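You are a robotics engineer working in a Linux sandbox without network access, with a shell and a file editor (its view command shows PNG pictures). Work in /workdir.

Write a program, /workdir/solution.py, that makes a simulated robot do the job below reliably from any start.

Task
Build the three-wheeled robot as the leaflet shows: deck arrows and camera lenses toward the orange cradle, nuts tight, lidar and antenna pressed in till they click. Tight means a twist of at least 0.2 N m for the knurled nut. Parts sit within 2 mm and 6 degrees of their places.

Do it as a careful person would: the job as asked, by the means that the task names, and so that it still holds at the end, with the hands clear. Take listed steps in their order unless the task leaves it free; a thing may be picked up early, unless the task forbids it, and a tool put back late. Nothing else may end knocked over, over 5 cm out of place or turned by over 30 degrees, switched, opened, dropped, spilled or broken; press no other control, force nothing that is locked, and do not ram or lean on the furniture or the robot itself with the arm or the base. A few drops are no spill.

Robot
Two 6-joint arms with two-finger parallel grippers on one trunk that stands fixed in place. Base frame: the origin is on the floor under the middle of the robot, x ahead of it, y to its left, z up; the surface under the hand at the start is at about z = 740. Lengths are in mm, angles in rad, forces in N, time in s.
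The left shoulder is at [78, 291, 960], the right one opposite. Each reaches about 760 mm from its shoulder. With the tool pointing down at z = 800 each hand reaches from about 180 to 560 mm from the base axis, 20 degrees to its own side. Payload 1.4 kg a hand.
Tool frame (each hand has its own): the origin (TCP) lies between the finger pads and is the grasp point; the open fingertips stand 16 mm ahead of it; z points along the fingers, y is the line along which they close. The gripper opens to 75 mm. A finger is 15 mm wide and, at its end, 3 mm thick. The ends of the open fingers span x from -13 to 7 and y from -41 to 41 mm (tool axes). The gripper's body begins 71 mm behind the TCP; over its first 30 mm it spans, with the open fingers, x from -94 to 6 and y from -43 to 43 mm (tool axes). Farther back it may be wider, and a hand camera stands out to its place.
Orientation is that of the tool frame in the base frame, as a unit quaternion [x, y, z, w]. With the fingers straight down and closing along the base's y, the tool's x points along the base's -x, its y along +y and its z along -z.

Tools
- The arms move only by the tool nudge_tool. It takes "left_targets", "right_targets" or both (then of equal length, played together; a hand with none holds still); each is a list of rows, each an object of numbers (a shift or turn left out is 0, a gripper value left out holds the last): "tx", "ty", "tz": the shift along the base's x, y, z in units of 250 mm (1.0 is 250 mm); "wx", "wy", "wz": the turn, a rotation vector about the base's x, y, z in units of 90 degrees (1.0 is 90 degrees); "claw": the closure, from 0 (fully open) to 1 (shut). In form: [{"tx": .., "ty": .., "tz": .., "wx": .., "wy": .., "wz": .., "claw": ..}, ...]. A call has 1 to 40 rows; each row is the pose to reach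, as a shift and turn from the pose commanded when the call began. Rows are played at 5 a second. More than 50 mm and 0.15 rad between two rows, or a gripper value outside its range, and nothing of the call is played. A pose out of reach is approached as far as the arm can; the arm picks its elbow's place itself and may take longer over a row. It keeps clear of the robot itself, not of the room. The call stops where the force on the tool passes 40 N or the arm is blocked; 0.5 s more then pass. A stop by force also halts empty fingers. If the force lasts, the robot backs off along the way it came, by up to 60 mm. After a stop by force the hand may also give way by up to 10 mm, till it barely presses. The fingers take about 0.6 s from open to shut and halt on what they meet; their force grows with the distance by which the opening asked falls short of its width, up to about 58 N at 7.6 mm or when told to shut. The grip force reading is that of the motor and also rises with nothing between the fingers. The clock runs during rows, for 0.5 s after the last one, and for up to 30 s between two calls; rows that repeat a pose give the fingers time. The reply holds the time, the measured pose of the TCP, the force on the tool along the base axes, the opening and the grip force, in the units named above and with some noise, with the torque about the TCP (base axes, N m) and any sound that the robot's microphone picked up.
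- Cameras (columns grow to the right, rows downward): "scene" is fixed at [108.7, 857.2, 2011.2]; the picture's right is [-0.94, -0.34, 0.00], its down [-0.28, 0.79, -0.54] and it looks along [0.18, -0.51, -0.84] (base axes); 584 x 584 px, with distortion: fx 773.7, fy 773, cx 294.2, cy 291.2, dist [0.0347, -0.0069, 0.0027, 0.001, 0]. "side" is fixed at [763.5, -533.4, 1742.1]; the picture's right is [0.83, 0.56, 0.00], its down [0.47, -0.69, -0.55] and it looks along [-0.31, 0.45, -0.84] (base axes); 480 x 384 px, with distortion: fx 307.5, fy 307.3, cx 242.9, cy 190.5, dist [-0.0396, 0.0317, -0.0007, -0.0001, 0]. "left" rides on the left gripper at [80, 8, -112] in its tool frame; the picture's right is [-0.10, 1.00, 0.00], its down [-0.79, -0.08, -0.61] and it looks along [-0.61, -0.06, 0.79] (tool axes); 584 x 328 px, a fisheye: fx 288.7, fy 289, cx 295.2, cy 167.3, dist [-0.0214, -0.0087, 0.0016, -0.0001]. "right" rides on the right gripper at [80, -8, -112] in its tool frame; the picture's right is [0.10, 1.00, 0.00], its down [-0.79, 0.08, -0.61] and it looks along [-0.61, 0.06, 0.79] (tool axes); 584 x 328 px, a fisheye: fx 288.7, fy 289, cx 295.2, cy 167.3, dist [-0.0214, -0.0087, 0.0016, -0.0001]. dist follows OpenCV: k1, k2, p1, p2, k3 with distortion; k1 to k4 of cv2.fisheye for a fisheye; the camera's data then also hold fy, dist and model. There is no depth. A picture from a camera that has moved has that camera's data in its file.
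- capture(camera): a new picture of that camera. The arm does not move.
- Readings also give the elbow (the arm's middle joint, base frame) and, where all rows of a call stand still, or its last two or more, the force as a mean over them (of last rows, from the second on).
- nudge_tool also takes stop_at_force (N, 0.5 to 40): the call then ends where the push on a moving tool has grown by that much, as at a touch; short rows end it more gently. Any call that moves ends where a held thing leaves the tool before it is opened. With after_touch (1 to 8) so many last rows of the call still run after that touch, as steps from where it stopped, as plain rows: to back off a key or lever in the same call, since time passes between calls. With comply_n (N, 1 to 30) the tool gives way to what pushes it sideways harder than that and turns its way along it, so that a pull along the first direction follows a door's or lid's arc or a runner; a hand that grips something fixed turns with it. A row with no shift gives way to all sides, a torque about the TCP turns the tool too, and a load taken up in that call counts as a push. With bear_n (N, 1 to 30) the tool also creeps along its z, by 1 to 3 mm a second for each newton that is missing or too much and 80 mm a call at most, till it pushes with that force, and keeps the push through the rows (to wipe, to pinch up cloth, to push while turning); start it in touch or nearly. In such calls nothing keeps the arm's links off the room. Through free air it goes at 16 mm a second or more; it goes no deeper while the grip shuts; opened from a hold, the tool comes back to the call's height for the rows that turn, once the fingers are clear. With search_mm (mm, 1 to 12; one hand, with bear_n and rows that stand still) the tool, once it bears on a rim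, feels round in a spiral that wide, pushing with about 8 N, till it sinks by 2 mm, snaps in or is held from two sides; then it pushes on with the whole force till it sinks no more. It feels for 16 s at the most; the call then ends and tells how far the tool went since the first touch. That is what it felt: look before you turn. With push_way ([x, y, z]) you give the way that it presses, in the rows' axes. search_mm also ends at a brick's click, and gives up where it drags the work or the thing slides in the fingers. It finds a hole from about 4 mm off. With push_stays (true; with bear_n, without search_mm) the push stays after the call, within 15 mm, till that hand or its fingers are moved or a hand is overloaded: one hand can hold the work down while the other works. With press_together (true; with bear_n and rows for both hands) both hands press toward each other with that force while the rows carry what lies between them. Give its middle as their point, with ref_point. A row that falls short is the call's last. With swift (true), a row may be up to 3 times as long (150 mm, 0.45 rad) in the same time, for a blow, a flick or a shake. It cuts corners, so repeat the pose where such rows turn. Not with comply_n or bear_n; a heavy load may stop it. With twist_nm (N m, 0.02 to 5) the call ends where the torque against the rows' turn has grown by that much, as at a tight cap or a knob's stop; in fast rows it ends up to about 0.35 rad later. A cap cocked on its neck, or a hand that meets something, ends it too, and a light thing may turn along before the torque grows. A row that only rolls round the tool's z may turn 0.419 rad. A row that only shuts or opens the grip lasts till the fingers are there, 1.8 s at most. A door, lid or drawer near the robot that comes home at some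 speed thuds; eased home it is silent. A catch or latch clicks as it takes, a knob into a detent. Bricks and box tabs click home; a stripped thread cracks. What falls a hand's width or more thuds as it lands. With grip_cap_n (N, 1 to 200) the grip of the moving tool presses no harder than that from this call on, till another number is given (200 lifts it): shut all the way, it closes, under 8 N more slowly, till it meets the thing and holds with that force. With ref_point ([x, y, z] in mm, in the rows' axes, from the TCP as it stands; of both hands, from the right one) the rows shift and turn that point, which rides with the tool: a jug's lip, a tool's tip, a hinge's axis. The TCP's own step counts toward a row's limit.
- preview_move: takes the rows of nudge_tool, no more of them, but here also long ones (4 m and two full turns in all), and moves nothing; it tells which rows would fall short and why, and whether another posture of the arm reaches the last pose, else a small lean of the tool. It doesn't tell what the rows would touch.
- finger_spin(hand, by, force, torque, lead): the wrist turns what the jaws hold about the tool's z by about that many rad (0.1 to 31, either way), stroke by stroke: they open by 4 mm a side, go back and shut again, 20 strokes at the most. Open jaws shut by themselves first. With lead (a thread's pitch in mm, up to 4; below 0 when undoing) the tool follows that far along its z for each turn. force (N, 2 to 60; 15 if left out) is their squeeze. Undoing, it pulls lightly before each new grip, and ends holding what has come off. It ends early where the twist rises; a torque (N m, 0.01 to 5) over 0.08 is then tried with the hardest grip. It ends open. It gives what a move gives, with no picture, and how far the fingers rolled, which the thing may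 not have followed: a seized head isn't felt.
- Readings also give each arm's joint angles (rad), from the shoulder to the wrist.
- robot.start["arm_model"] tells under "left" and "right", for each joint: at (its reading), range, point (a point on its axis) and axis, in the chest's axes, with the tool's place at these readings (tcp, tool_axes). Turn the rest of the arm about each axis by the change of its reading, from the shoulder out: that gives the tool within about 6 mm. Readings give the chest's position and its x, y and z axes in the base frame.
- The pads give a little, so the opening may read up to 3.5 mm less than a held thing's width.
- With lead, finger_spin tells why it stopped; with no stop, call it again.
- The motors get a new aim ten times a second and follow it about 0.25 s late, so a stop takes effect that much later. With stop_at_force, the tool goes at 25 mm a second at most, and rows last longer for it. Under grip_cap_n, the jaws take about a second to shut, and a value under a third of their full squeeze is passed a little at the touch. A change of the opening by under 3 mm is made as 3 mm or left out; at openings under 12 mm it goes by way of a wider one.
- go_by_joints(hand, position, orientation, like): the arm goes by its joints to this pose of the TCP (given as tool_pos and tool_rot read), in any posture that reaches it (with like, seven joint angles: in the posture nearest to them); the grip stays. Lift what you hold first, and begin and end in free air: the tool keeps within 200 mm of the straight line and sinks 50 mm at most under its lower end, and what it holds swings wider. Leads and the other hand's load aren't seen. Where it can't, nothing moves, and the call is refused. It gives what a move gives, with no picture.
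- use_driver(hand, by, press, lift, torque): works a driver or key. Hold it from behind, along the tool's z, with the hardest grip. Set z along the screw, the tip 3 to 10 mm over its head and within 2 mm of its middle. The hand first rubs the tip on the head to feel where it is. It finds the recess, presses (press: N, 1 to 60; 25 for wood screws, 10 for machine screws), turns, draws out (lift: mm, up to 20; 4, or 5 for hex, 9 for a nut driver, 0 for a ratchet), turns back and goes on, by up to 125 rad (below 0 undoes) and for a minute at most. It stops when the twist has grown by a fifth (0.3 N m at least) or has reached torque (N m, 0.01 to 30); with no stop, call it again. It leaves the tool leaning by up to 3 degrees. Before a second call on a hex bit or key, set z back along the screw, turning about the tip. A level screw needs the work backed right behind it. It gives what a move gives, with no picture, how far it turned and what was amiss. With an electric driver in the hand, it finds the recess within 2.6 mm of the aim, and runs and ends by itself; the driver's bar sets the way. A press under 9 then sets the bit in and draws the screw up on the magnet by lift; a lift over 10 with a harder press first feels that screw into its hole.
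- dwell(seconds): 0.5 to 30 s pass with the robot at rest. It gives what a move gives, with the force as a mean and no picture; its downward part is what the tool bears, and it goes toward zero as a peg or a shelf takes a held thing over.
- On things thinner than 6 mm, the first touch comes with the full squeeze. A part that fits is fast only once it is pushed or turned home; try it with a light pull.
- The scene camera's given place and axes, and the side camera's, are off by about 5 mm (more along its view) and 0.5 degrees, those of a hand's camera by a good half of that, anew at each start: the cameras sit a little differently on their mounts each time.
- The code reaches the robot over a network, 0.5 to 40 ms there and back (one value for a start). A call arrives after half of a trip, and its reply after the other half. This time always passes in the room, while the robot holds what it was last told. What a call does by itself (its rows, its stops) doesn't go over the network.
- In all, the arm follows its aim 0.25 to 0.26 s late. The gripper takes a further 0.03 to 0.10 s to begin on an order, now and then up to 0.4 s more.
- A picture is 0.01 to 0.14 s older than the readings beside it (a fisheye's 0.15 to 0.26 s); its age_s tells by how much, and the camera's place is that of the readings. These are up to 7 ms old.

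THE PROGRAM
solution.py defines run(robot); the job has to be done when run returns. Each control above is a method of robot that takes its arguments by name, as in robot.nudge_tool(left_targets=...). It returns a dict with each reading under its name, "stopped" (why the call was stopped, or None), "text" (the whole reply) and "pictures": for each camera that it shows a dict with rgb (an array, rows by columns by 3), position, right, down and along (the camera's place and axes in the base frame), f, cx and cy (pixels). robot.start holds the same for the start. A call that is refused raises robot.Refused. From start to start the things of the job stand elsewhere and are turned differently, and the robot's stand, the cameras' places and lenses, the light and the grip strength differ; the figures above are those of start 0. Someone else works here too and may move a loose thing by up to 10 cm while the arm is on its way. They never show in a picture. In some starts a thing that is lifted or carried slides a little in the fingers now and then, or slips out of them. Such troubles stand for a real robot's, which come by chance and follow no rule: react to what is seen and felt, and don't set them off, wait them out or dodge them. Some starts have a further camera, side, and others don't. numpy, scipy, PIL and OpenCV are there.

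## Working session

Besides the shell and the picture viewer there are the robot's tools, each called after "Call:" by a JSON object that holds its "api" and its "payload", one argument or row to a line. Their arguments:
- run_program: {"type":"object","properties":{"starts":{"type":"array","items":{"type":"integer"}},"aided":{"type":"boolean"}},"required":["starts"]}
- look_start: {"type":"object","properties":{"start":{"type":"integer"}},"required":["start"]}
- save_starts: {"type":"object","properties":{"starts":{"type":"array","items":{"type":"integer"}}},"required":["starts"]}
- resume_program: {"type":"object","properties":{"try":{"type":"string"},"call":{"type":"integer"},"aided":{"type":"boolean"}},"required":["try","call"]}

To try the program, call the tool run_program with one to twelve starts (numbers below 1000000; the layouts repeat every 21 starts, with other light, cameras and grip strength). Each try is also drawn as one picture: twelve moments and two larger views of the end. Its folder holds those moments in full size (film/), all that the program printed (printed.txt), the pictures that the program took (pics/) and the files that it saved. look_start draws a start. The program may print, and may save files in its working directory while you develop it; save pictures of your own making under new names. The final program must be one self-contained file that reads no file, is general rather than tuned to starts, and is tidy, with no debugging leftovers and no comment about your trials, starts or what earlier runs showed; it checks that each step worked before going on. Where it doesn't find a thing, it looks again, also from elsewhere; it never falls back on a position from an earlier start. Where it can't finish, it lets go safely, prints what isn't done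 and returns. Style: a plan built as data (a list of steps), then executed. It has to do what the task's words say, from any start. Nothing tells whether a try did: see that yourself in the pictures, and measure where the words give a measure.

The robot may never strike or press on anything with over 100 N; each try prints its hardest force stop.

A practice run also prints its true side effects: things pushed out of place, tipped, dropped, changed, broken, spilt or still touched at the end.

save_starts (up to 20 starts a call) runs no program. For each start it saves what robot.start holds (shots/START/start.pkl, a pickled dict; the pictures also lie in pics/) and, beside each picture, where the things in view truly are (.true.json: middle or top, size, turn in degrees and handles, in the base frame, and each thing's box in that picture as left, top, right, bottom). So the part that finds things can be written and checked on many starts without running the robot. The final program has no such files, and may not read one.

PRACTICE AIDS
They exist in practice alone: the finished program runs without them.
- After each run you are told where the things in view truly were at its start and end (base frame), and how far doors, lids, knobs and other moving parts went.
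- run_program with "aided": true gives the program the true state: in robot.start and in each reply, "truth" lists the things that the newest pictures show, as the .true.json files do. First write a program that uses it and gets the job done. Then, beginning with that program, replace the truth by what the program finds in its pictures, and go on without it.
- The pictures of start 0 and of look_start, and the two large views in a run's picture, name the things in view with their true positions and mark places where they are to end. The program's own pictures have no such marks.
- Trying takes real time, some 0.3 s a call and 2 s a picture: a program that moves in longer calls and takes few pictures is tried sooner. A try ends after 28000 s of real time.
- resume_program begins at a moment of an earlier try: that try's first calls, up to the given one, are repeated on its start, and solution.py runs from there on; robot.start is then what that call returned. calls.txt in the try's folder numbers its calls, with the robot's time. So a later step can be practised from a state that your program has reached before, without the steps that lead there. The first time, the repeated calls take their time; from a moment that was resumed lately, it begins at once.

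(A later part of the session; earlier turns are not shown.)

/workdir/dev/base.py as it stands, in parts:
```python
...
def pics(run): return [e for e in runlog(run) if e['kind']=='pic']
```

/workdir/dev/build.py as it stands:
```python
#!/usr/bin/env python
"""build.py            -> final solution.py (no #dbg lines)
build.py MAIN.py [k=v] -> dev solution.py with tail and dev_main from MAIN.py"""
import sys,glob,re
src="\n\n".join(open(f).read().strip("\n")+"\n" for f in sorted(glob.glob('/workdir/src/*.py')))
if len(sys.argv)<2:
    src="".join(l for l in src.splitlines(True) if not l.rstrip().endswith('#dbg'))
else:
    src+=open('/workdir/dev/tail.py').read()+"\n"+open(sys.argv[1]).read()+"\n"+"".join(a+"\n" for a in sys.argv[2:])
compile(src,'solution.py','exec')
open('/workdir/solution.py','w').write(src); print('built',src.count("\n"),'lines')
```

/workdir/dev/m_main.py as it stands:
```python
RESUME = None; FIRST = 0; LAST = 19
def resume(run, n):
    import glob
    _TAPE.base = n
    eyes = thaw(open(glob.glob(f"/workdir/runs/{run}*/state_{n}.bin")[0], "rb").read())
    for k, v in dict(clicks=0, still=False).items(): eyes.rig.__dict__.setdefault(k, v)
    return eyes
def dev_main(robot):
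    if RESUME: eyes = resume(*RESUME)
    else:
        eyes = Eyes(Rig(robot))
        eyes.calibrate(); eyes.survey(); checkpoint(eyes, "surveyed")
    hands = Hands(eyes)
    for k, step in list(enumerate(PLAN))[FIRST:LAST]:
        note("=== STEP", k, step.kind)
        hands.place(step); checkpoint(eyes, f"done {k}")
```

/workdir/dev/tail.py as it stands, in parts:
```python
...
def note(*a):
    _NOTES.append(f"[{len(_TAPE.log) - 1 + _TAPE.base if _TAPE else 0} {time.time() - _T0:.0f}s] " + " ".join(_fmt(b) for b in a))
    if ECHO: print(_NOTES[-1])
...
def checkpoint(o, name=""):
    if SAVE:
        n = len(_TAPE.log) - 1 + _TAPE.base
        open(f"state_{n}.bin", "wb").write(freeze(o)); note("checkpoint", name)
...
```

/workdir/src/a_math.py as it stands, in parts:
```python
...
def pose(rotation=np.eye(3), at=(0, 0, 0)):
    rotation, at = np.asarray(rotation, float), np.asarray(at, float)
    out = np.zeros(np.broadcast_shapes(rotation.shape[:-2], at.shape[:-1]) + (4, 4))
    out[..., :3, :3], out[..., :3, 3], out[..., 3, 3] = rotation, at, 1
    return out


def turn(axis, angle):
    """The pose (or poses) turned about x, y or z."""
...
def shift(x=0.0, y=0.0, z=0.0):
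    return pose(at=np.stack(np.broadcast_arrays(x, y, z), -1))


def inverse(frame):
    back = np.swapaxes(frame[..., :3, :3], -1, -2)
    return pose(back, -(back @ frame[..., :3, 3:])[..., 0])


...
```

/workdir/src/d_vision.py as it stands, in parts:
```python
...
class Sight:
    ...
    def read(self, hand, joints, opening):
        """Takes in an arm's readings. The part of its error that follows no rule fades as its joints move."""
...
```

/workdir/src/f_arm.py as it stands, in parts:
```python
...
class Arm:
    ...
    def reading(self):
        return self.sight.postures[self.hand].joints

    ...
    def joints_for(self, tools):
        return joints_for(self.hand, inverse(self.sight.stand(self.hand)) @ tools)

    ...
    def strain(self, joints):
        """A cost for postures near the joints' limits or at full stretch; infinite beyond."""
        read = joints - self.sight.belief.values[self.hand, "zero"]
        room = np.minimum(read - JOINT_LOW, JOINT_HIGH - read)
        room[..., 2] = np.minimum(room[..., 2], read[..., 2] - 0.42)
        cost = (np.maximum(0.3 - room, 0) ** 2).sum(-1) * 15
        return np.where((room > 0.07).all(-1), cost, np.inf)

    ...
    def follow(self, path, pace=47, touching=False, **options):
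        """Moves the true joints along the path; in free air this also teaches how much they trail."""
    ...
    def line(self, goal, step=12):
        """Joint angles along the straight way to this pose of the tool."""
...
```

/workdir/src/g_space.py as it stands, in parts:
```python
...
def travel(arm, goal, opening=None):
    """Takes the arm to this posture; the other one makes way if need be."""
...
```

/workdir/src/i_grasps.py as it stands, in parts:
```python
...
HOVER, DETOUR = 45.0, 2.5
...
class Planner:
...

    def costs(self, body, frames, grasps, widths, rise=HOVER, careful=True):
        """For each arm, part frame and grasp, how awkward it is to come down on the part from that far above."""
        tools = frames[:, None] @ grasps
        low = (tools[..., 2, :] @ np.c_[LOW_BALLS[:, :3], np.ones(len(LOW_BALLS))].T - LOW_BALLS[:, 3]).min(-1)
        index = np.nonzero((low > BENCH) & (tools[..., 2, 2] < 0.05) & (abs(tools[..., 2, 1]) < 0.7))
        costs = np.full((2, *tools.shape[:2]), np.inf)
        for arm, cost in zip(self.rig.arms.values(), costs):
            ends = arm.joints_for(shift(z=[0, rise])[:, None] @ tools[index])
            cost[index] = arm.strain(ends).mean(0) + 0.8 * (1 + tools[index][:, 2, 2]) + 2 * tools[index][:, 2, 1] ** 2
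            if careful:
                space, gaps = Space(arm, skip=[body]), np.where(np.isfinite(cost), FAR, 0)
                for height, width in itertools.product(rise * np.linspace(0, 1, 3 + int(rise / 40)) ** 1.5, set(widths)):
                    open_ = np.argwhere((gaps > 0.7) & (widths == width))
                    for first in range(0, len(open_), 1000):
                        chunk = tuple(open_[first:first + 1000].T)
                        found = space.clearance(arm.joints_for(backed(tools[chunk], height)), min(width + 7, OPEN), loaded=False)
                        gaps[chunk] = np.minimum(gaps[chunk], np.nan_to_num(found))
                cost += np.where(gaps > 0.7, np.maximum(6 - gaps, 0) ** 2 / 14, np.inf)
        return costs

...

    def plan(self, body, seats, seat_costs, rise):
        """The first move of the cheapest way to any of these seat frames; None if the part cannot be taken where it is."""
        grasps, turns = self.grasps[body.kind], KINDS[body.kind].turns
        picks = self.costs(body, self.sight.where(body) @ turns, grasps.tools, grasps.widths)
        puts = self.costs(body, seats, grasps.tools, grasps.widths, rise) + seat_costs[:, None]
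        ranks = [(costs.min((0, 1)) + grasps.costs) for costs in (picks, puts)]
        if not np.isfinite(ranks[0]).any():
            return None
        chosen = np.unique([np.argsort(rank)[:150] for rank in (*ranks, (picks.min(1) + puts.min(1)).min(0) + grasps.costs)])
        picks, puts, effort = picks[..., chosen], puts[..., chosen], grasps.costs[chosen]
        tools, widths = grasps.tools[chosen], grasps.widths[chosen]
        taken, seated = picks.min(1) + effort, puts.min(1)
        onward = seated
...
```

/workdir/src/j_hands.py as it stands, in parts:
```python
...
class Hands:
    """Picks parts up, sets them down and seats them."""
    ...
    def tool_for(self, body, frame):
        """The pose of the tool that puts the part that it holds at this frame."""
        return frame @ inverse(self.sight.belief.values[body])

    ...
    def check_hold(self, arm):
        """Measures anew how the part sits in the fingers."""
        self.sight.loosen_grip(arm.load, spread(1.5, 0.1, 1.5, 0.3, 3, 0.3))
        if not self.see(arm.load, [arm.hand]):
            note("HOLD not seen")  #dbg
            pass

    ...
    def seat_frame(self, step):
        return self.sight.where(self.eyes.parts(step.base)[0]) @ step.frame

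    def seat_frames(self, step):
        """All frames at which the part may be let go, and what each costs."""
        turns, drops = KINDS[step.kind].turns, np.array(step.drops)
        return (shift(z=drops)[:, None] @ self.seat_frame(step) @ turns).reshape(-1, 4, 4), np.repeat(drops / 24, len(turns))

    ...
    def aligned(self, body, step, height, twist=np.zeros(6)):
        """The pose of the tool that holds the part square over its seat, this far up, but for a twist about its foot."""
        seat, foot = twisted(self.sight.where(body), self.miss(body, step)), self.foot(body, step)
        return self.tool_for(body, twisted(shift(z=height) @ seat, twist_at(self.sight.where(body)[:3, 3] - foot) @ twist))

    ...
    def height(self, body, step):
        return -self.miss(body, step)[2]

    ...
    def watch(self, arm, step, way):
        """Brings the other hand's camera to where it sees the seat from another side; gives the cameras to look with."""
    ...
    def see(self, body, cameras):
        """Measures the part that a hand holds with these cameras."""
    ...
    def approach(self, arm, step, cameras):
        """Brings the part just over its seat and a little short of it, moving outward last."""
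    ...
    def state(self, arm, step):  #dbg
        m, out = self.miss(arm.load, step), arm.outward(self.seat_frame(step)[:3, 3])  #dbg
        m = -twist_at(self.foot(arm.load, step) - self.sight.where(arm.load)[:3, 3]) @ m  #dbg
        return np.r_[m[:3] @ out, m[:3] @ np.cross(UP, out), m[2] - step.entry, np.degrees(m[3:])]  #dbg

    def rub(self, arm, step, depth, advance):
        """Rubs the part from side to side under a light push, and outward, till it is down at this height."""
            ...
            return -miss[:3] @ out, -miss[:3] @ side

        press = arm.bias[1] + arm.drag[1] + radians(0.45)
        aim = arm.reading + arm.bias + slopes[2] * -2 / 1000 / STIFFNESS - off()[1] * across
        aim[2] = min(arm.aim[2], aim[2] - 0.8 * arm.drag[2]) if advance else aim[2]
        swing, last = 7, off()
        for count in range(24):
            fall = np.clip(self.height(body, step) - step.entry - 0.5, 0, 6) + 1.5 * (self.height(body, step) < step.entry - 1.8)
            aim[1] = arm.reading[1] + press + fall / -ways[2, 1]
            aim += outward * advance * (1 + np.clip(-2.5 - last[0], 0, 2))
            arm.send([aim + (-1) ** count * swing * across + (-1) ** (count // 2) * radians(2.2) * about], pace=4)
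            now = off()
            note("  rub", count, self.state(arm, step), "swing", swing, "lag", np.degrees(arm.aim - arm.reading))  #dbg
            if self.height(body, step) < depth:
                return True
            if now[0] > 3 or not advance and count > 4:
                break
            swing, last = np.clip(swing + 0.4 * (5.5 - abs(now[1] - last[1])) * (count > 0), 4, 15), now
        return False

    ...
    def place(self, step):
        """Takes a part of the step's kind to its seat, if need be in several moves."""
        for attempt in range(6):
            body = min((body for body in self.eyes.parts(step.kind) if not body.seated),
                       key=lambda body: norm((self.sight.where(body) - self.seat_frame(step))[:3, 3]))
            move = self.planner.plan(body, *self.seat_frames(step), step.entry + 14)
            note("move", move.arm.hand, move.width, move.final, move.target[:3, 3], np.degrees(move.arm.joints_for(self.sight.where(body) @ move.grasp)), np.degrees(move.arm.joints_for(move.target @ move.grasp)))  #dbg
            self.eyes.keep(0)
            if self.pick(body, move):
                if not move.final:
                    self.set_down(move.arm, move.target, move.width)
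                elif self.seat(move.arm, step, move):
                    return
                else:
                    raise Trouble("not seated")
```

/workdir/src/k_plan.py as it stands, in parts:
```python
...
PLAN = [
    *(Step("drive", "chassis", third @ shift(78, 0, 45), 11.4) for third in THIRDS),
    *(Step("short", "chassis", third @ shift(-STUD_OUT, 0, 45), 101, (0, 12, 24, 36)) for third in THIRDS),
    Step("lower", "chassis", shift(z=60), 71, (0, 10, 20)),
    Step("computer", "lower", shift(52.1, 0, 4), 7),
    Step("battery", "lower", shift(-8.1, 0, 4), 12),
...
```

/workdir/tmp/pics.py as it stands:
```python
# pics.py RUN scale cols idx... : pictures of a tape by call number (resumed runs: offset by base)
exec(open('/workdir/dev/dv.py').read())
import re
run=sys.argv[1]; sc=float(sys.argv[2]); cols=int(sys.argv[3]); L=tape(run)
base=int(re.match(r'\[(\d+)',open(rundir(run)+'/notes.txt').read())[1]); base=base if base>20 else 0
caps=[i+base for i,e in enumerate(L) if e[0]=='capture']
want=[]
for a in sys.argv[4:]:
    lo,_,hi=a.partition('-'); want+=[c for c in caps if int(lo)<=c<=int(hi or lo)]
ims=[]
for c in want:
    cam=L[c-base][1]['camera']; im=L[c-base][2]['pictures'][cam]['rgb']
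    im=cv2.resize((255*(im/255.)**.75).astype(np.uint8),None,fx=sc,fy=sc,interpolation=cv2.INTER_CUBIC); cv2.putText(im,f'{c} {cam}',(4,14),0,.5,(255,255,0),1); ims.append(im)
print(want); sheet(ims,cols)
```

```bash
cd /workdir && ./n "" "pick miss" | head -120
```

```text
/workdir/runs/018_start14
[138 3s] === STEP 3 short
[138 6s] plan short direct 1.27 best 1.27 pick 0.35 seat 0.93
[138 6s] move right 14 True [487.99 -21.17 785.02] [ 45.94 24.93 161.28 -56.65 -10.03 -7.45] [ 23.6 41.52 105.38 -5.2 -38.45 -37.14]
[149 21s] gripped 13.60 14 50.40
[162 42s] approach [-2.98 0.87 5.26 2.73 -4.46 0. ] lean [ 2.39 -4.13 -0. ]
[163 43s] rub 0 [-4.49 3.05 -0.26 2.32 -3.69 0. ] swing 7 lag [ 0.54 1.71 -1.14 0.93 0.71 0.11]
[164 45s] rub 1 [-2.86 -0.49 -0.25 2.24 -3.54 0. ] swing 7.00 lag [-0.5 1.52 -0.77 0.34 0.78 0.22]
[165 47s] rub 2 [-1.37 1.8 -0.89 2.27 -3.56 0. ] swing 7.78 lag [ 0.74 1.47 -0.64 0.44 0.76 0.11]
[166 49s] rub 3 [-1. -2.07 -3.16 2.12 -3.38 0. ] swing 9.07 lag [-0.6 1.36 -0.61 0.44 0.71 0.12]
[167 51s] rub 4 [-0.64 1.55 -5.93 1.83 -3.33 0. ] swing 9.72 lag [ 0.85 1.58 -0.71 0.64 0.36 0.12]
[168 58s] down [ 2.18 1.52 -96.22 0.54 -0.5 -0. ] 4.78 to -0.00
[169 61s] rub 0 [ 1.7 1.82 -96.29 0.51 -0.33 -0. ] swing 7 lag [ 0.7 1.84 0.21 0.86 0.86 -0.01]
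[170 63s] rub 1 [ 1.53 -0.58 -96.43 0.52 -0.32 -0. ] swing 7.00 lag [-0.43 1.83 0.19 0.84 0.96 0.09]
[171 65s] rub 2 [ 1.67 1.93 -96.92 0.51 -0.32 -0. ] swing 8.24 lag [ 0.83 1.75 0.2 0.96 0.86 -0.01]
[172 67s] rub 3 [ 1.51 -0.63 -96.99 0.5 -0.28 -0. ] swing 9.43 lag [-0.7 1.82 0.22 0.86 0.96 0.09]
[173 69s] rub 4 [ 1.63 2.56 -97.42 0.48 -0.29 -0. ] swing 10.61 lag [ 1.03 1.77 0.23 0.98 0.84 -0.01]
[174 72s] rub 5 [ 1.17 -0.87 -99.16 0.45 -0.17 -0. ] swing 11.54 lag [-0.91 1.61 0.21 1.08 0.95 0.11]
[180 78s] verify (None 0.79) [-0.4 0.38 0.41 1.99 1.04 -0. ]
[180 79s] checkpoint done 3
[180 79s] === STEP 4 short
[180 84s] plan short direct 0.51 best 0.51 pick 0.35 seat 0.45
[180 84s] move right 14 True [388.97 35.97 785.02] [ 69.54 70.89 47.16 68.99 12.64 -63.38] [ 35.57 49.98 81.66 47.76 -15.43 95.76]
[195 102s] gripped 13.40 14 49.80
[207 128s] approach [ 0.95 -1.28 5.99 3.7 -3.89 0. ] lean [ 3.38 -3.37 -0. ]
[208 130s] rub 0 [ 1.43 3.74 2.13 3.63 -3.75 0. ] swing 7 lag [ 0.39 1.39 -0.66 0.51 0.77 0.2 ]
[209 132s] rub 1 [ 1.05 -1.74 0.62 3.41 -3.65 0. ] swing 7.00 lag [-0.44 1.25 -0.77 0.42 0.67 0.27]
[210 134s] rub 2 [ 1.14 2.45 0.91 3.43 -3.62 0. ] swing 7.01 lag [ 0.53 1.26 -0.83 0.33 0.67 0.21]
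[211 135s] rub 3 [ 1.98 -2.82 1.16 3.38 -3.67 0. ] swing 7.53 lag [-0.41 1.1 -0.6 0.09 0.65 0.27]
[212 136s] rub 4 [ 2.36 4.15 0.86 3.43 -3.61 0. ] swing 7.62 lag [ 0.37 1.22 -0.62 0.09 0.66 0.21]
[213 138s] rub 5 [ 2.32 -2.56 0.86 3.39 -3.66 0. ] swing 7.03 lag [-0.38 1.32 -0.84 0.12 0.66 0.21]
[214 140s] rub 6 [ 2.5 2.76 1.05 3.46 -3.64 0. ] swing 6.55 lag [ 0.41 1.27 -0.91 0.1 0.69 0.2 ]
[215 141s] rub 7 [ 4.16 -2.34 2.35 3.59 -3.94 0. ] swing 6.62 lag [-0.39 1.28 -0.73 0.11 0.67 0.26]
[218 144s] missed [ 4.46 -2.48 2.91 3.91 -3.62 0. ]
[227 153s] approach [-4.53 0.61 4.46 3.11 -3.48 0. ] lean [ 3.38 -3.37 -0. ]
[228 154s] rub 0 [-2.84 2.6 0.24 2.87 -3.25 0. ] swing 7 lag [ 0.53 1.54 -1.3 0.21 0.53 0.14]
[229 156s] rub 1 [-2.22 -1.42 -0.73 2.83 -3.24 0. ] swing 7.00 lag [-0.45 1.53 -1.31 0.21 0.54 0.25]
[230 158s] rub 2 [-0.56 0.78 -0.89 2.95 -3.35 0. ] swing 7.59 lag [ 0.81 1.53 -1.13 0.29 0.55 0.14]
[231 160s] rub 3 [ 0.19 -1.86 -3.61 2.77 -3.16 0. ] swing 8.92 lag [-0.67 1.16 -0.88 0.18 0.54 0.24]
[232 162s] rub 4 [ 0.25 0.96 -7.87 2.01 -3.22 0. ] swing 10.06 lag [ 0.82 1.35 -0.71 0.1 -0.21 0.14]
[233 171s] down [ 1.14 0.73 -101.01 0.08 -0.14 0. ] -0.01 to -0.00
[239 177s] verify (0.80 0.84) [ 0.31 -0.29 -0.11 -0.3 -0.16 0. ]
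[239 178s] checkpoint done 4
[239 178s] === STEP 5 short
[239 183s] plan short direct 0.58 best 0.58 pick 0.42 seat 0.52
[239 183s] move right 14 True [389.02 -78.32 785.03] [-12.47 13.68 151.91 16.33 13.87 -84.1 ] [ 21.78 40.21 99. 43.97 -15.14 81.44]
[250 197s] gripped 13.80 14 50.00
[262 216s] approach [-2.21 -1.45 5.19 2.3 -4.38 0. ] lean [ 2.39 -4.13 -0. ]
[263 217s] rub 0 [-2.89 2.92 0.72 1.99 -3.78 0. ] swing 7 lag [ 0.55 1.61 -1.15 -0.07 0.65 -0.04]
[264 218s] rub 1 [-1.11 -1.13 0.23 1.97 -3.59 0. ] swing 7.00 lag [-0.65 1.15 -0.64 -0.41 0.77 -0.02]
[265 220s] rub 2 [ 0.19 1.88 -0.59 2.02 -3.7 0. ] swing 7.58 lag [ 0.72 1.43 -0.62 -0.2 0.76 -0.03]
[266 222s] rub 3 [ 0.28 -0.98 -3.02 1.91 -3.51 0. ] swing 8.58 lag [-0.97 1.26 -0.73 -0.07 0.75 0.08]
[267 224s] rub 4 [ 0.75 1.95 -7.65 1.4 -3.34 0. ] swing 9.63 lag [ 0.79 1.21 -0.76 0.22 0.27 -0.12]
[268 231s] down [ 0.14 -0.25 -101.13 0.95 -0.15 -0. ] -0.13 to 0.00
[274 236s] verify (0.81 0.80) [-0.41 0.66 -0.04 0.73 -0.5 -0. ]
[274 237s] checkpoint done 5
[274 237s] === STEP 6 lower
[274 237s] plan lower direct 1.23 best 1.23 pick 0.42 seat 1.17
[274 237s] move left 42.40 True [422. -21.27 800.03] [-7.63 45.06 90.17 42.42 22.2 81.82] [-37.74 48.44 72.39 45.5 18.02 49.87]
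[283 245s] gripped 42.30 42.40 49.60
[296 262s] approach [-3.29 -0.21 7.39 0.04 1.25 0.01] lean [-0. 1.16 0. ]
[297 263s] rub 0 [-2.81 6.25 2.36 0.36 2.07 1.77] swing 7 lag [ 0.36 1.09 -0.66 -0.17 -0.2 -1.29]
[298 265s] rub 1 [-2.79 3.4 2.2 0.61 2.04 2. ] swing 7.00 lag [-0.68 1.69 -0.86 -0.04 0.2 -0.67]
[299 266s] rub 2 [-0.65 7.39 0.88 0.61 1.06 -0.27] swing 8.06 lag [ 0.35 1.41 -0.85 -0.03 0.2 0.8 ]
[300 268s] rub 3 [ 1.07 0.11 0.66 0.63 0.73 -1.56] swing 8.67 lag [-0.53 1.26 -0.63 -0.04 0.31 0.4 ]
[301 270s] rub 4 [0.8 1.55 0.97 0.24 1.81 1.29] swing 7.96 lag [ 1.11 1.32 -0.56 0.15 -0.2 -1.18]
[302 272s] rub 5 [ 0.46 -1.44 -1.38 0.34 2.3 1.47] swing 9.58 lag [-0.53 1.12 -0.58 0.1 -0.32 -0.67]
[303 274s] rub 6 [ 0.66 1.34 -6.29 0.26 2.45 0.08] swing 10.59 lag [ 0.93 0.75 -0.61 -0.06 -0.88 1.7 ]
[304 280s] down [ 0.33 0.47 -70.54 -0.2 0.3 0.5 ] 0.46 to 0.00
[310 285s] verify (0.70 0.78) [-0.38 -0.53 -0.77 -0.14 -0.34 -0.42]
[310 286s] checkpoint done 6
[310 286s] === STEP 7 computer
[310 286s] plan computer direct 1.96 best 1.96 pick 0.39 seat 1.95
[310 286s] move left 55.20 True [370.33 -21.19 805.11] [ 1.97 25.95 126.3 20.97 -0.52 0.38] [-43.16 47.57 71.19 56.77 -4.51 -43.47]
[320 295s] gripped 55.10 55.20 50.20
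[332 312s] approach [-1.15 -0.71 6.46 1.45 2.48 -0.07] lean [ 1.64 2.79 -0. ]
[333 314s] rub 0 [1.58 1.03 0.68 1.68 2.62 0.13] swing 7 lag [ 0.74 1.54 -0.96 -0.17 -0.11 -0.09]
[334 317s] rub 1 [-0.27 -1.16 -5.51 2.14 3.24 -0.11] swing 7.00 lag [-0.61 1.36 -1.11 -0.07 -0.2 -0.1 ]
[335 321s] down [ 0.3 -0.56 -6.61 -0.17 0.37 0.38] 0.39 to -0.02
[341 327s] verify (0.81 0.63) [-0.63 -0.05 0.49 0.28 1.74 -0.24]
[341 328s] checkpoint done 7
[341 328s] === STEP 8 battery
[341 328s] plan battery direct 1.12 best 1.12 pick 0.25 seat 0.88
[341 328s] move left 35.30 True [430.72 -20.65 804.62] [ 0.75 66.6 50.77 49.63 -27.64 -67.64] [-35.2 43.15 79.51 39.47 24.48 50.2 ]
[357 345s] gripped 35.70 35.30 49.80
[370 374s] approach [-3.56 -1.2 2.92 1.87 3.6 -0.21] lean [ 1.43 2.94 -0. ]
[371 376s] rub 0 [-3.84 3.67 0.22 2.05 3.78 0.32] swing 7 lag [ 0.51 1.44 -0.79 -0.24 0.08 -0.06]
[372 380s] rub 1 [-3.25 1.97 0.3 2.02 3.76 0.18] swing 7.00 lag [-0.72 1.51 -0.99 -0.24 0.09 0.04]
[373 384s] rub 2 [-2.94 3.59 0.05 2.02 3.74 0.31] swing 8.52 lag [ 0.77 1.42 -1.11 -0.28 0.09 -0.07]
[374 389s] rub 3 [-2.06 -2.05 -0.01 2.03 3.76 -0.28] swing 10.07 lag [-0.56 1.32 -0.98 -0.4 0.08 0.04]
[375 395s] rub 4 [-0.77 0.83 -1.18 1.74 3.94 0.04] swing 10.02 lag [ 1.13 1.06 -0.73 -0.4 -0.3 -0.07]
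[376 401s] rub 5 [-1.83 -2.51 -6.49 2.32 4.16 -0.37] swing 11.06 lag [-0.6 0.85 -0.87 -0.23 0.19 -0.07]
[377 407s] down [ 0.22 -0.48 -11.37 -0.16 0.65 -0.03] 0.63 to -0.00
[383 415s] verify (0.69 0.59) [-0.43 0.38 -0.25 0.31 0.25 0.34]
[383 416s] checkpoint done 8
[383 416s] === STEP 9 long
[383 423s] plan long direct 0.37 best 0.37 pick 0.32 seat 0.33
[383 423s] move right 14 True [488.04 -21.06 829.02] [ 10.34 23.11 129.24 27.59 -13.69 -86. ] [33.64 54.15 59. 52.86 0.37 3.52]
[393 440s] gripped 13.30 14 50.30
[405 470s] approach [-0.77 -0.47 1.18 2.2 -4.36 0. ] lean [ 2.4 -4.13 -0. ]
[406 473s] rub 0 [-0.32 1.83 -1.28 2.14 -4.44 0. ] swing 7 lag [ 0.58 2.18 -1.66 1.05 -0.19 0.07]
[407 477s] rub 1 [-0.04 -0.76 -1.01 1.92 -4.16 0. ] swing 7.00 lag [-0.42 1.54 -0.62 0.13 -0.18 0.18]
[408 481s] rub 2 [-0.25 1.14 -7.35 1.66 -3.62 0. ] swing 8.16 lag [ 0.83 1.4 -0.67 0.25 -0.09 0.06]
[409 493s] down [ 0.82 0.06 -67.32 0.17 -0.14 -0. ] -0.32 to -0.00
[415 502s] verify (0.80 0.74) [-0.65 -0.41 -0.19 -0.18 0.24 -0. ]
[415 503s] checkpoint done 9
[415 503s] === STEP 10 long
[415 517s] plan long direct 0.34 best 0.34 pick 0.32 seat 0.33
[415 517s] move right 14 True [388.9 35.87 829.02] [-32.31 32.07 118.01 34.5 -5.59 59.43] [ 54.59 46.76 74.25 58.99 6.61 -95.61]
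[426 536s] gripped 13.90 14 50.20
[439 572s] approach [-1.15 1.56 7.33 3.7 -3.46 -0. ] lean [ 3.39 -3.37 -0. ]
[440 573s] rub 0 [-2.03 2.3 1.12 3.06 -3.03 -0. ] swing 7 lag [ 0.22 1.46 -0.82 -0.42 -0.64 -0.07]
[441 577s] rub 1 [-0.82 -2.21 -0.04 3.11 -2.91 -0. ] swing 7.00 lag [-0.6 1.35 -0.62 -0.44 -0.47 -0.02]
[442 580s] rub 2 [-0.47 0.58 -0.76 3.16 -2.81 -0. ] swing 7.39 lag [ 0.6 1.45 -0.62 -0.45 -0.37 -0.08]
[443 585s] rub 3 [-0.69 -2.17 -4.19 3.05 -2.42 -0. ] swing 8.48 lag [-0.64 1.21 -0.77 -0.34 -0.07 -0.03]
[444 597s] down [ 0.61 -0.68 -66.08 0.45 -0.33 -0. ] 0.92 to -0.00
[450 607s] verify (0.62 0.60) [-0.7 0. -0.61 -0.72 -0.67 0. ]
[450 608s] checkpoint done 10
[450 608s] === STEP 11 long
[450 621s] plan long direct 0.33 best 0.33 pick 0.33 seat 0.33
```

```bash
cd /workdir
./n "" "pick miss" | tail -22; python tmp/pics.py 18 1.5 2 500-520
```

```text
[450 608s] === STEP 11 long
[450 621s] plan long direct 0.33 best 0.33 pick 0.33 seat 0.33
[450 621s] move right 14 True [389.26 -78.65 829.03] [-39.63 33.28 112.5 32.25 7.7 67.5 ] [34.42 35. 92.37 46.22 -0.02 4.28]
[463 644s] gripped 13.10 14 50.40
[475 670s] approach [-1.88 -0.69 2.34 2.17 -4.19 0. ] lean [ 2.4 -4.13 -0. ]
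[476 672s] rub 0 [ 0.14 1.66 -0.51 2.02 -4.05 0. ] swing 7 lag [ 0.69 1.35 -0.94 0.1 -0.02 -0.04]
[477 677s] rub 1 [ 0.11 -1.51 -3.77 1.8 -3.79 0. ] swing 7.00 lag [-0.64 1.37 -1.12 0.29 -0.02 -0.02]
[478 681s] rub 2 [ 0.88 1.55 -8.95 1.38 -3.24 0. ] swing 7.93 lag [ 0.79 0.93 -0.71 0.2 -0.12 -0.04]
[479 694s] down [ -0.33 0.2 -67.18 -0.09 -0.08 0. ] -0.18 to -0.00
[485 704s] verify (0.77 0.77) [ 0.12 0.19 0.67 -0.2 0.25 0. ]
[485 705s] checkpoint done 11
[485 705s] === STEP 12 upper
[485 705s] plan upper direct 1.62 best 1.62 pick 1.56 seat 1.56
[485 705s] move right 37.00 True [422.09 -21.42 854.03] [ 2.82 40.95 98.54 40.4 -22.25 -86.73] [ 35.65 36.2 81.32 49.99 -18.75 -52.23]
[495 716s] gripped 37.10 37.00 50.20
[507 741s] approach [-2.74 0.39 5.24 0.17 0.97 -0.02] lean [-0. 1.16 0. ]
[508 743s] rub 0 [-1.11 0.78 1.03 -0.18 1.17 0.76] swing 7 lag [ 0.51 1.24 -1.29 -0.15 0.19 -0.91]
[509 747s] rub 1 [-0.57 -1.55 -3.73 -0.43 1.59 0.84] swing 7.00 lag [-0.72 0.85 -1. -0.3 0.31 -0.5 ]
[510 751s] rub 2 [-0.05 0.27 -8.69 -0.59 2.28 -0.28] swing 8.27 lag [ 0.45 1.09 -0.97 0.09 0.3 2.31]
[511 757s] down [ 0.35 -0.66 -15.98 0.15 0.27 -0.06] 1.02 to -0.00
[517 768s] verify (0.81 0.78) [-0.32 0.65 -0.95 -0.03 -0.14 0.06]
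[517 769s] checkpoint done 12
[501, 505, 506, 516, 517]
```

View /workdir/tmp/a.png

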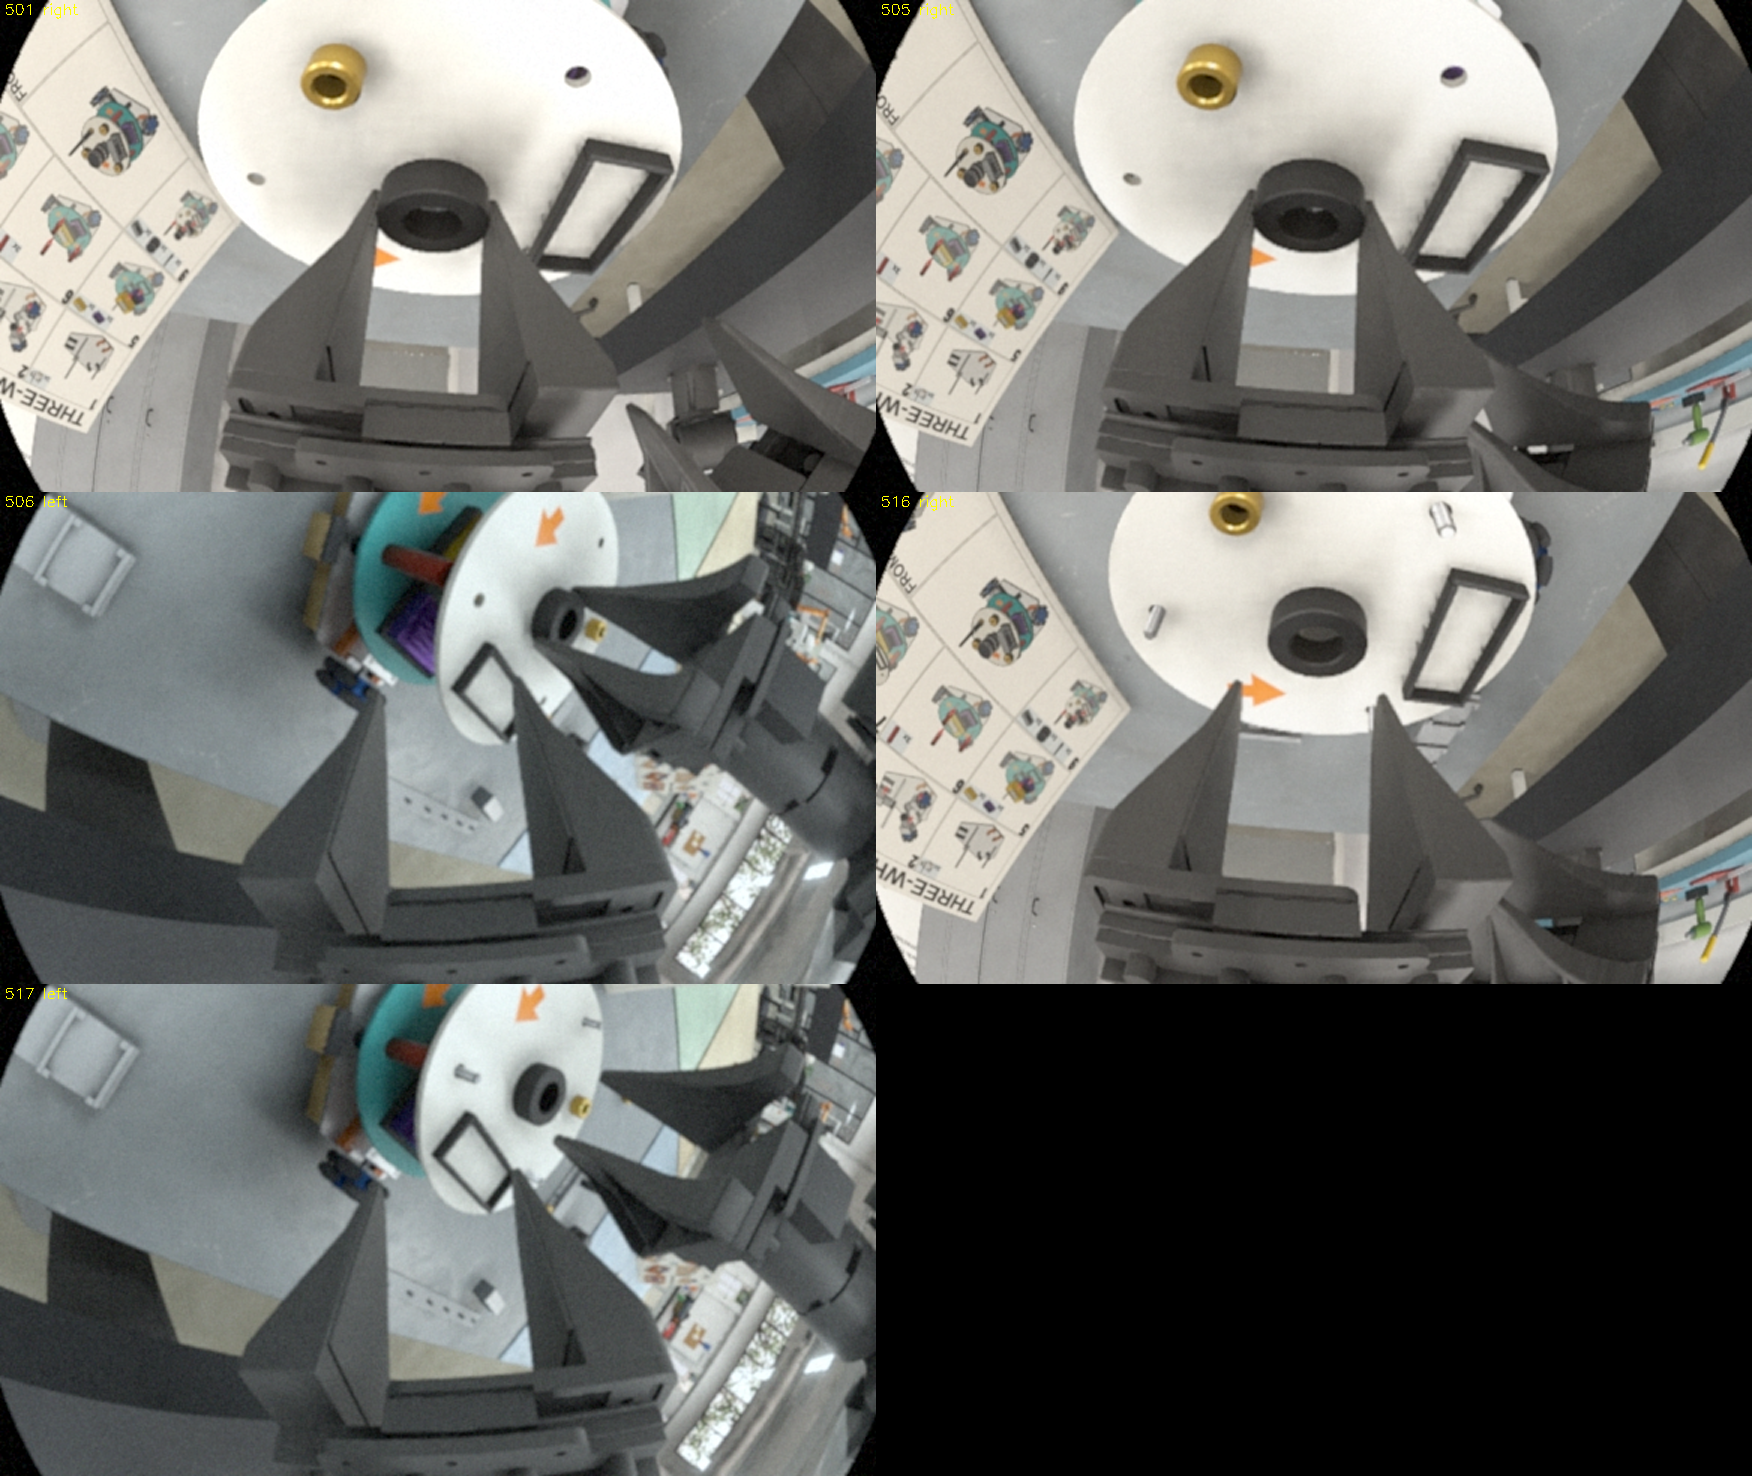

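```bash
cd /workdir && python - <<'EOF'
p='src/i_grasps.py'; s=open(p).read()
s=s.replace("def costs(self, body, frames, grasps, widths, rise=HOVER, careful=True):","def costs(self, body, frames, grasps, widths, rise=HOVER, careful=True, twirl=0.0):")
s=s.replace('''how awkward it is to come down on the part from that far above."""''','''how awkward it is to come down on the part from that far above, and to twirl it."""''')
s=s.replace("""            if careful:
""","""            for angle in (twirl / 2, twirl) if twirl else ():
                about = pose(at=frames[index[0], :3, 3])
                cost[index] += arm.strain(arm.joints_for(about @ turn("z", angle) @ inverse(about) @ tools[index])) / 2
            if careful:
""")
s=s.replace("def plan(self, body, seats, seat_costs, rise):","def plan(self, body, seats, seat_costs, rise, twirl):")
s=s.replace("grasps.widths, rise) + seat_costs","grasps.widths, rise, twirl=twirl) + seat_costs")
open(p,'w').write(s)
p='src/j_hands.py'; s=open(p).read()
s=s.replace("*self.seat_frames(step), step.entry + 14)","*self.seat_frames(step), step.entry + 14, radians(-110) * (step.finish == \"screw\"))")
s=s.replace("""            aim[1] = arm.reading[1] + press + fall / -ways[2, 1]
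            aim += outward * advance * (1 + np.clip(-2.5 - last[0], 0, 2))
""","""            aloft = self.height(body, step) > step.entry + 0.5
            press += radians(0.12) * (aloft and count > 0)
            aim[1] = arm.reading[1] + press + fall / -ways[2, 1]
            aim += outward * advance * (np.clip(-2.5 - last[0], 0, 2) + (not aloft))
""")
s=s.replace("(-1) ** (count // 2) * radians(2.2) * about]","(-1) ** (count // 2) * radians(2) * about * (not aloft)]")
s=s.replace("swing, last = np.clip(swing + 0.4 * (5.5 - abs(now[1] - last[1])) * (count > 0), 4, 15), now","swing, last = np.clip(swing + 0.4 * (5.5 - abs(now[1] - last[1])) * (count > 0), 4, 15), now")
open(p,'w').write(s)
EOF
cat > dev/m_x2.py <<'EOF'
exec(open("/workdir/dev/m_main.py").read())
def dev_main(robot):
    eyes = resume("018", 517); rig = eyes.rig; S = rig.sight; hands = Hands(eyes); step = PLAN[13]
    step.catch = 3.0
    def wr(arm): r = rig.reply; return "F", r[arm.hand + "_force"], "M", r[arm.hand + "_ft_torque"], "w", arm.opening, "g", r[arm.hand + "_gripper_force"], "lag", np.degrees(arm.aim - arm.reading)
    def seat(arm, step, move):
        body = arm.load
        way = arm.joints_for(shift(z=np.linspace(step.entry + 14, 0, 4)) @ hands.tool_for(body, move.target))
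        travel(arm, way[0]); hands.check_hold(arm)
        cameras = hands.watch(arm, step, way[1:])
        hands.approach(arm, step, cameras); checkpoint(eyes, "approached")
        ok = hands.rub(arm, step, step.entry - step.catch, 0.6)
        hands.see(body, cameras); note("after rub", ok, hands.state(arm, step)); checkpoint(eyes, "rubbed")
        if norm(hands.state(arm, step)[:2]) > 1.5: return True
        arm.follow(arm.line(hands.aligned(body, step, hands.height(body, step) - 6), 6), pace=6, touching=True)
        hands.see(body, cameras); note("pushed", hands.state(arm, step), *wr(arm)); checkpoint(eyes, "pushed")
        c = pose(at=hands.seat_frame(step)[:3, 3])
        for k in range(3):
            t0 = hands.aligned(body, step, hands.height(body, step) - 3)
            arm.follow(arm.joints_for(c @ turn("z", -radians(np.arange(5, 36, 5))) @ inverse(c) @ t0), touching=True)
            note("turned", hands.state(arm, step), *wr(arm))
        hands.see(body, cameras); note("seen", hands.state(arm, step)); checkpoint(eyes, "turned")
        return True
    hands.seat = seat
    hands.place(step)
EOF
python dev/build.py dev/m_x2.py
```

```text
built 2206 lines
```

Call:
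{"api": "resume_program", "payload": {
  "try": "018_start14",
  "call": 517,
  "aided": true
}}

```text
start 14: the program ran to its end; ended at 883 s after 50 calls; force stops 1, the hardest at 103 N; side effects: ov lower is still touched; ov nut2 is still touched; ov upper does not stay where it was left; picture: runs/019_start14/film.png
truly, at the start (base frame, mm): drive unit middle [234.0, 364.0, 761.0], turned 76.0 degrees; drive unit middle [471.0, 480.0, 761.0], turned 135.0 degrees; drive unit middle [291.0, 170.0, 771.0], turned 180.0 degrees; short spacer middle [285.0, -45.0, 755.0], turned 93.0 degrees; short spacer middle [311.0, 111.0, 755.0], turned -38.0 degrees; short spacer middle [242.0, -422.0, 761.0], turned 21.0 degrees; long spacer middle [352.0, -408.0, 765.0], turned -141.0 degrees; long spacer middle [352.0, -506.0, 765.0], turned -76.0 degrees; long spacer middle [359.0, -247.0, 765.0], turned -102.0 degrees; lower deck middle [470.0, 215.0, 760.0], turned -90.0 degrees; upper deck middle [470.0, -255.0, 761.0], turned -90.0 degrees; robot battery middle [606.0, 350.0, 755.0], turned 71.0 degrees; robot computer middle [348.0, 308.0, 751.0], turned 92.0 degrees; stereo camera middle [292.0, -389.0, 754.0], turned -100.0 degrees; knurled nut middle [575.0, -485.0, 748.0], turned 81.0 degrees; knurled nut middle [435.0, -371.0, 748.0], turned 6.0 degrees
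truly, at the end (base frame, mm): drive unit middle [463.0, -83.0, 785.0], turned -59.0 degrees; drive unit middle [461.0, 43.0, 785.0], turned 63.0 degrees; drive unit middle [352.0, -21.0, 788.0], turned -179.0 degrees; short spacer middle [492.0, -20.0, 785.0], turned 100.0 degrees; short spacer middle [392.0, 37.0, 785.0], turned 140.0 degrees; short spacer middle [394.0, -79.0, 785.0], turned -112.0 degrees; long spacer middle [371.0, 163.0, 747.0], turned -44.0 degrees; long spacer middle [349.0, -140.0, 747.0], turned 147.0 degrees; long spacer middle [424.0, 352.0, 747.0], turned -27.0 degrees; lower deck middle [447.0, -26.0, 838.0], turned 27.0 degrees; upper deck middle [400.0, -13.0, 882.0], turned -82.0 degrees; robot battery middle [606.0, 350.0, 755.0], turned 71.0 degrees; robot computer middle [342.0, 201.0, 751.0], turned -68.0 degrees; stereo camera middle [292.0, -389.0, 754.0], turned -100.0 degrees; knurled nut middle [575.0, -485.0, 748.0], turned 81.0 degrees; knurled nut middle [482.0, -15.0, 888.0], turned -1.0 degrees
calls 50 pics 6 real 661s in calls 136s
```

```bash
cd /workdir && ./n "" "pick miss" | head -120
```

```text
/workdir/runs/019_start14
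[517 522s] plan nut direct 2.74 best 2.74 pick 2.25 seat 1.99
[517 522s] move right 26.20 True [488.09 -21.22 858.02] [-10.79 37.1 108.53 36.02 -13.03 -97.94] [ 33.45 56.05 45.34 68.37 -10.47 -40.64]
[518 525s] TEXT (stops so far: 1, the hardest at 103 N)
[519 526s] TEXT (stops so far: 1, the hardest at 103 N)
[521 527s] TEXT (stops so far: 1, the hardest at 103 N)
[522 528s] TEXT (stops so far: 1, the hardest at 103 N)
[524 529s] TEXT (stops so far: 1, the hardest at 103 N)
[525 530s] TEXT (stops so far: 1, the hardest at 103 N)
[526 530s] TEXT (stops so far: 1, the hardest at 103 N)
[527 531s] TEXT (stops so far: 1, the hardest at 103 N)
[527 531s] gripped 25.70 26.20 50.40
[528 533s] TEXT (stops so far: 1, the hardest at 103 N)
[529 533s] TEXT (stops so far: 1, the hardest at 103 N)
[531 538s] TEXT (stops so far: 1, the hardest at 103 N)
[532 539s] TEXT (stops so far: 1, the hardest at 103 N)
[534 542s] TEXT (left hand out of reach, approached as far as the arm can: row 10 (row 10: joint 4 at its end (1 is at the shoulder); short by 19.0 mm and 0.017 rad) stops so far: 1, the hardest at 10
[535 545s] TEXT (stops so far: 1, the hardest at 103 N)
[536 547s] TEXT (stops so far: 1, the hardest at 103 N)
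[538 552s] TEXT (stops so far: 1, the hardest at 103 N)
[539 554s] TEXT (stops so far: 1, the hardest at 103 N)
[540 556s] TEXT (stops so far: 1, the hardest at 103 N)
[541 558s] TEXT (stops so far: 1, the hardest at 103 N)
[541 558s] approach [-5.9 1.88 8.39 2.72 -3.93 -0. ] lean [ 1.92 -3.3 -0. ]
[541 558s] checkpoint approached
[542 562s] TEXT (stops so far: 1, the hardest at 103 N)
[542 562s] rub 0 [-5.68 2.36 8.59 2.81 -3.94 -0. ] swing 7 lag [ 0.05 6.28 -7.46 3.71 1.95 -1.41]
[543 564s] TEXT (stops so far: 1, the hardest at 103 N)
[543 564s] rub 1 [-5.79 0.95 8.42 3.14 -3.55 -0. ] swing 7.00 lag [-1.15 6.23 -7.51 3.46 2.57 -1.42]
[544 567s] TEXT (stops so far: 1, the hardest at 103 N)
[544 567s] rub 2 [-5.85 1.97 8.49 3.18 -3.47 -0. ] swing 8.64 lag [ 0.4 6.47 -7.73 3.36 2.65 -1.4 ]
[545 570s] TEXT (stops so far: 1, the hardest at 103 N)
[545 570s] rub 3 [-5.64 0.63 8.48 3.26 -3.26 -0. ] swing 10.43 lag [-1.4 6.38 -7.58 3.01 2.85 -1.35]
[546 573s] TEXT (stops so far: 1, the hardest at 103 N)
[546 573s] rub 4 [-5.27 3.27 8.22 3.16 -3.34 -0. ] swing 12.09 lag [ 0.54 6.65 -7.78 3.01 2.58 -1.41]
[547 576s] TEXT (stops so far: 1, the hardest at 103 N)
[547 576s] rub 5 [-5.72 0.68 8.27 3.57 -3.02 -0. ] swing 13.24 lag [-1.57 6.95 -8.23 3.01 3.26 -1.41]
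[548 580s] TEXT (stops so far: 1, the hardest at 103 N)
[548 580s] rub 6 [-5.38 3.8 8.36 2.83 -3.28 -0. ] swing 14.40 lag [ 0.64 6.61 -7.81 2.48 2.24 -1.41]
[549 583s] TEXT (stops so far: 1, the hardest at 103 N)
[549 583s] rub 7 [-5.58 0.52 7.76 3.77 -2.67 -0. ] swing 15.00 lag [-1.62 7.19 -8.44 2.67 3.64 -1.36]
[550 588s] TEXT (stops so far: 1, the hardest at 103 N)
[550 588s] rub 8 [-5.21 4.21 7.46 2.61 -2.99 -0. ] swing 15.00 lag [ 0.65 6.55 -7.55 1.82 2.22 -1.52]
[551 593s] TEXT (stops so far: 1, the hardest at 103 N)
[551 593s] rub 9 [-5.45 0.97 7.2 3.41 -2.27 -0. ] swing 15.00 lag [-1.7 7.2 -7.64 1.57 3.55 -1.41]
[552 597s] TEXT (stops so far: 1, the hardest at 103 N)
[552 597s] rub 10 [-5.25 4.65 7. 2.6 -2.77 -0. ] swing 15.00 lag [ 0.65 7.35 -7.77 1.49 2.33 -1.52]
[553 601s] TEXT (stops so far: 1, the hardest at 103 N)
[553 601s] rub 11 [-5.28 1.48 6.62 3.47 -1.98 -0. ] swing 15.00 lag [-1.68 7.34 -7.72 1.17 3.77 -1.41]
[554 606s] TEXT (stops so far: 1, the hardest at 103 N)
[554 606s] rub 12 [-4.7 5.46 6.73 2.57 -2.52 -0. ] swing 15.00 lag [ 0.6 7.44 -7.51 0.89 2.46 -1.53]
[555 611s] TEXT (stops so far: 1, the hardest at 103 N)
[555 611s] rub 13 [-4.93 2.29 6.15 3.51 -1.89 -0. ] swing 15.00 lag [-1.74 7.94 -8.13 1.06 3.85 -1.41]
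[556 616s] TEXT (stops so far: 1, the hardest at 103 N)
[556 616s] rub 14 [-4.64 5.93 6.27 2.56 -2.32 -0. ] swing 15.00 lag [ 0.59 7.53 -7.74 0.6 2.55 -1.64]
[557 620s] TEXT (stops so far: 1, the hardest at 103 N)
[557 620s] rub 15 [-4.98 3.22 6.04 3.25 -1.63 -0. ] swing 15.00 lag [-1.88 7.85 -7.77 0.28 3.77 -1.52]
[558 625s] TEXT (stops so far: 1, the hardest at 103 N)
[558 625s] rub 16 [-3.85 6.64 6.04 2.4 -2.24 -0. ] swing 15.00 lag [ 0.47 7.81 -7.48 0.08 2.45 -1.75]
[559 629s] TEXT (stops so far: 1, the hardest at 103 N)
[559 629s] rub 17 [-4.45 3.81 5.71 3.3 -1.41 -0. ] swing 15.00 lag [-1.88 8.11 -7.62 -0.12 3.93 -1.62]
[560 634s] TEXT (stops so far: 1, the hardest at 103 N)
[560 634s] rub 18 [-3.68 7.08 5.91 2.53 -1.9 -0. ] swing 15.00 lag [ 0.54 8.02 -7.3 -0.44 2.75 -1.75]
[561 639s] TEXT (stops so far: 1, the hardest at 103 N)
[561 639s] rub 19 [-3.86 4.2 5.55 3.5 -1.25 -0. ] swing 15.00 lag [-1.83 8.47 -7.73 -0.3 4.17 -1.75]
[562 643s] TEXT (stops so far: 1, the hardest at 103 N)
[562 643s] rub 20 [-3.48 7.59 5.85 2.44 -1.94 -0. ] swing 15.00 lag [ 0.44 8.32 -7.53 -0.52 2.63 -1.82]
[563 648s] TEXT (stops so far: 1, the hardest at 103 N)
[563 648s] rub 21 [-3.86 4.73 4.83 3.39 -1.23 -0. ] swing 15.00 lag [-1.92 8.71 -8.07 -0.3 4.08 -1.81]
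[564 653s] TEXT (stops so far: 1, the hardest at 103 N)
[564 653s] rub 22 [-3.55 8.17 5.36 2.35 -1.88 -0. ] swing 15.00 lag [ 0.36 8.44 -7.78 -0.58 2.57 -2.03]
[565 657s] TEXT (stops so far: 1, the hardest at 103 N)
[565 657s] rub 23 [-3.49 5.49 4.89 3.46 -1.16 -0. ] swing 15.00 lag [-1.97 8.83 -8.13 -0.44 4.16 -1.93]
[566 660s] TEXT (stops so far: 1, the hardest at 103 N)
[567 661s] after rub False [-4.03 4.73 5.36 2.65 -1.45 -0. ]
[567 661s] checkpoint rubbed
```

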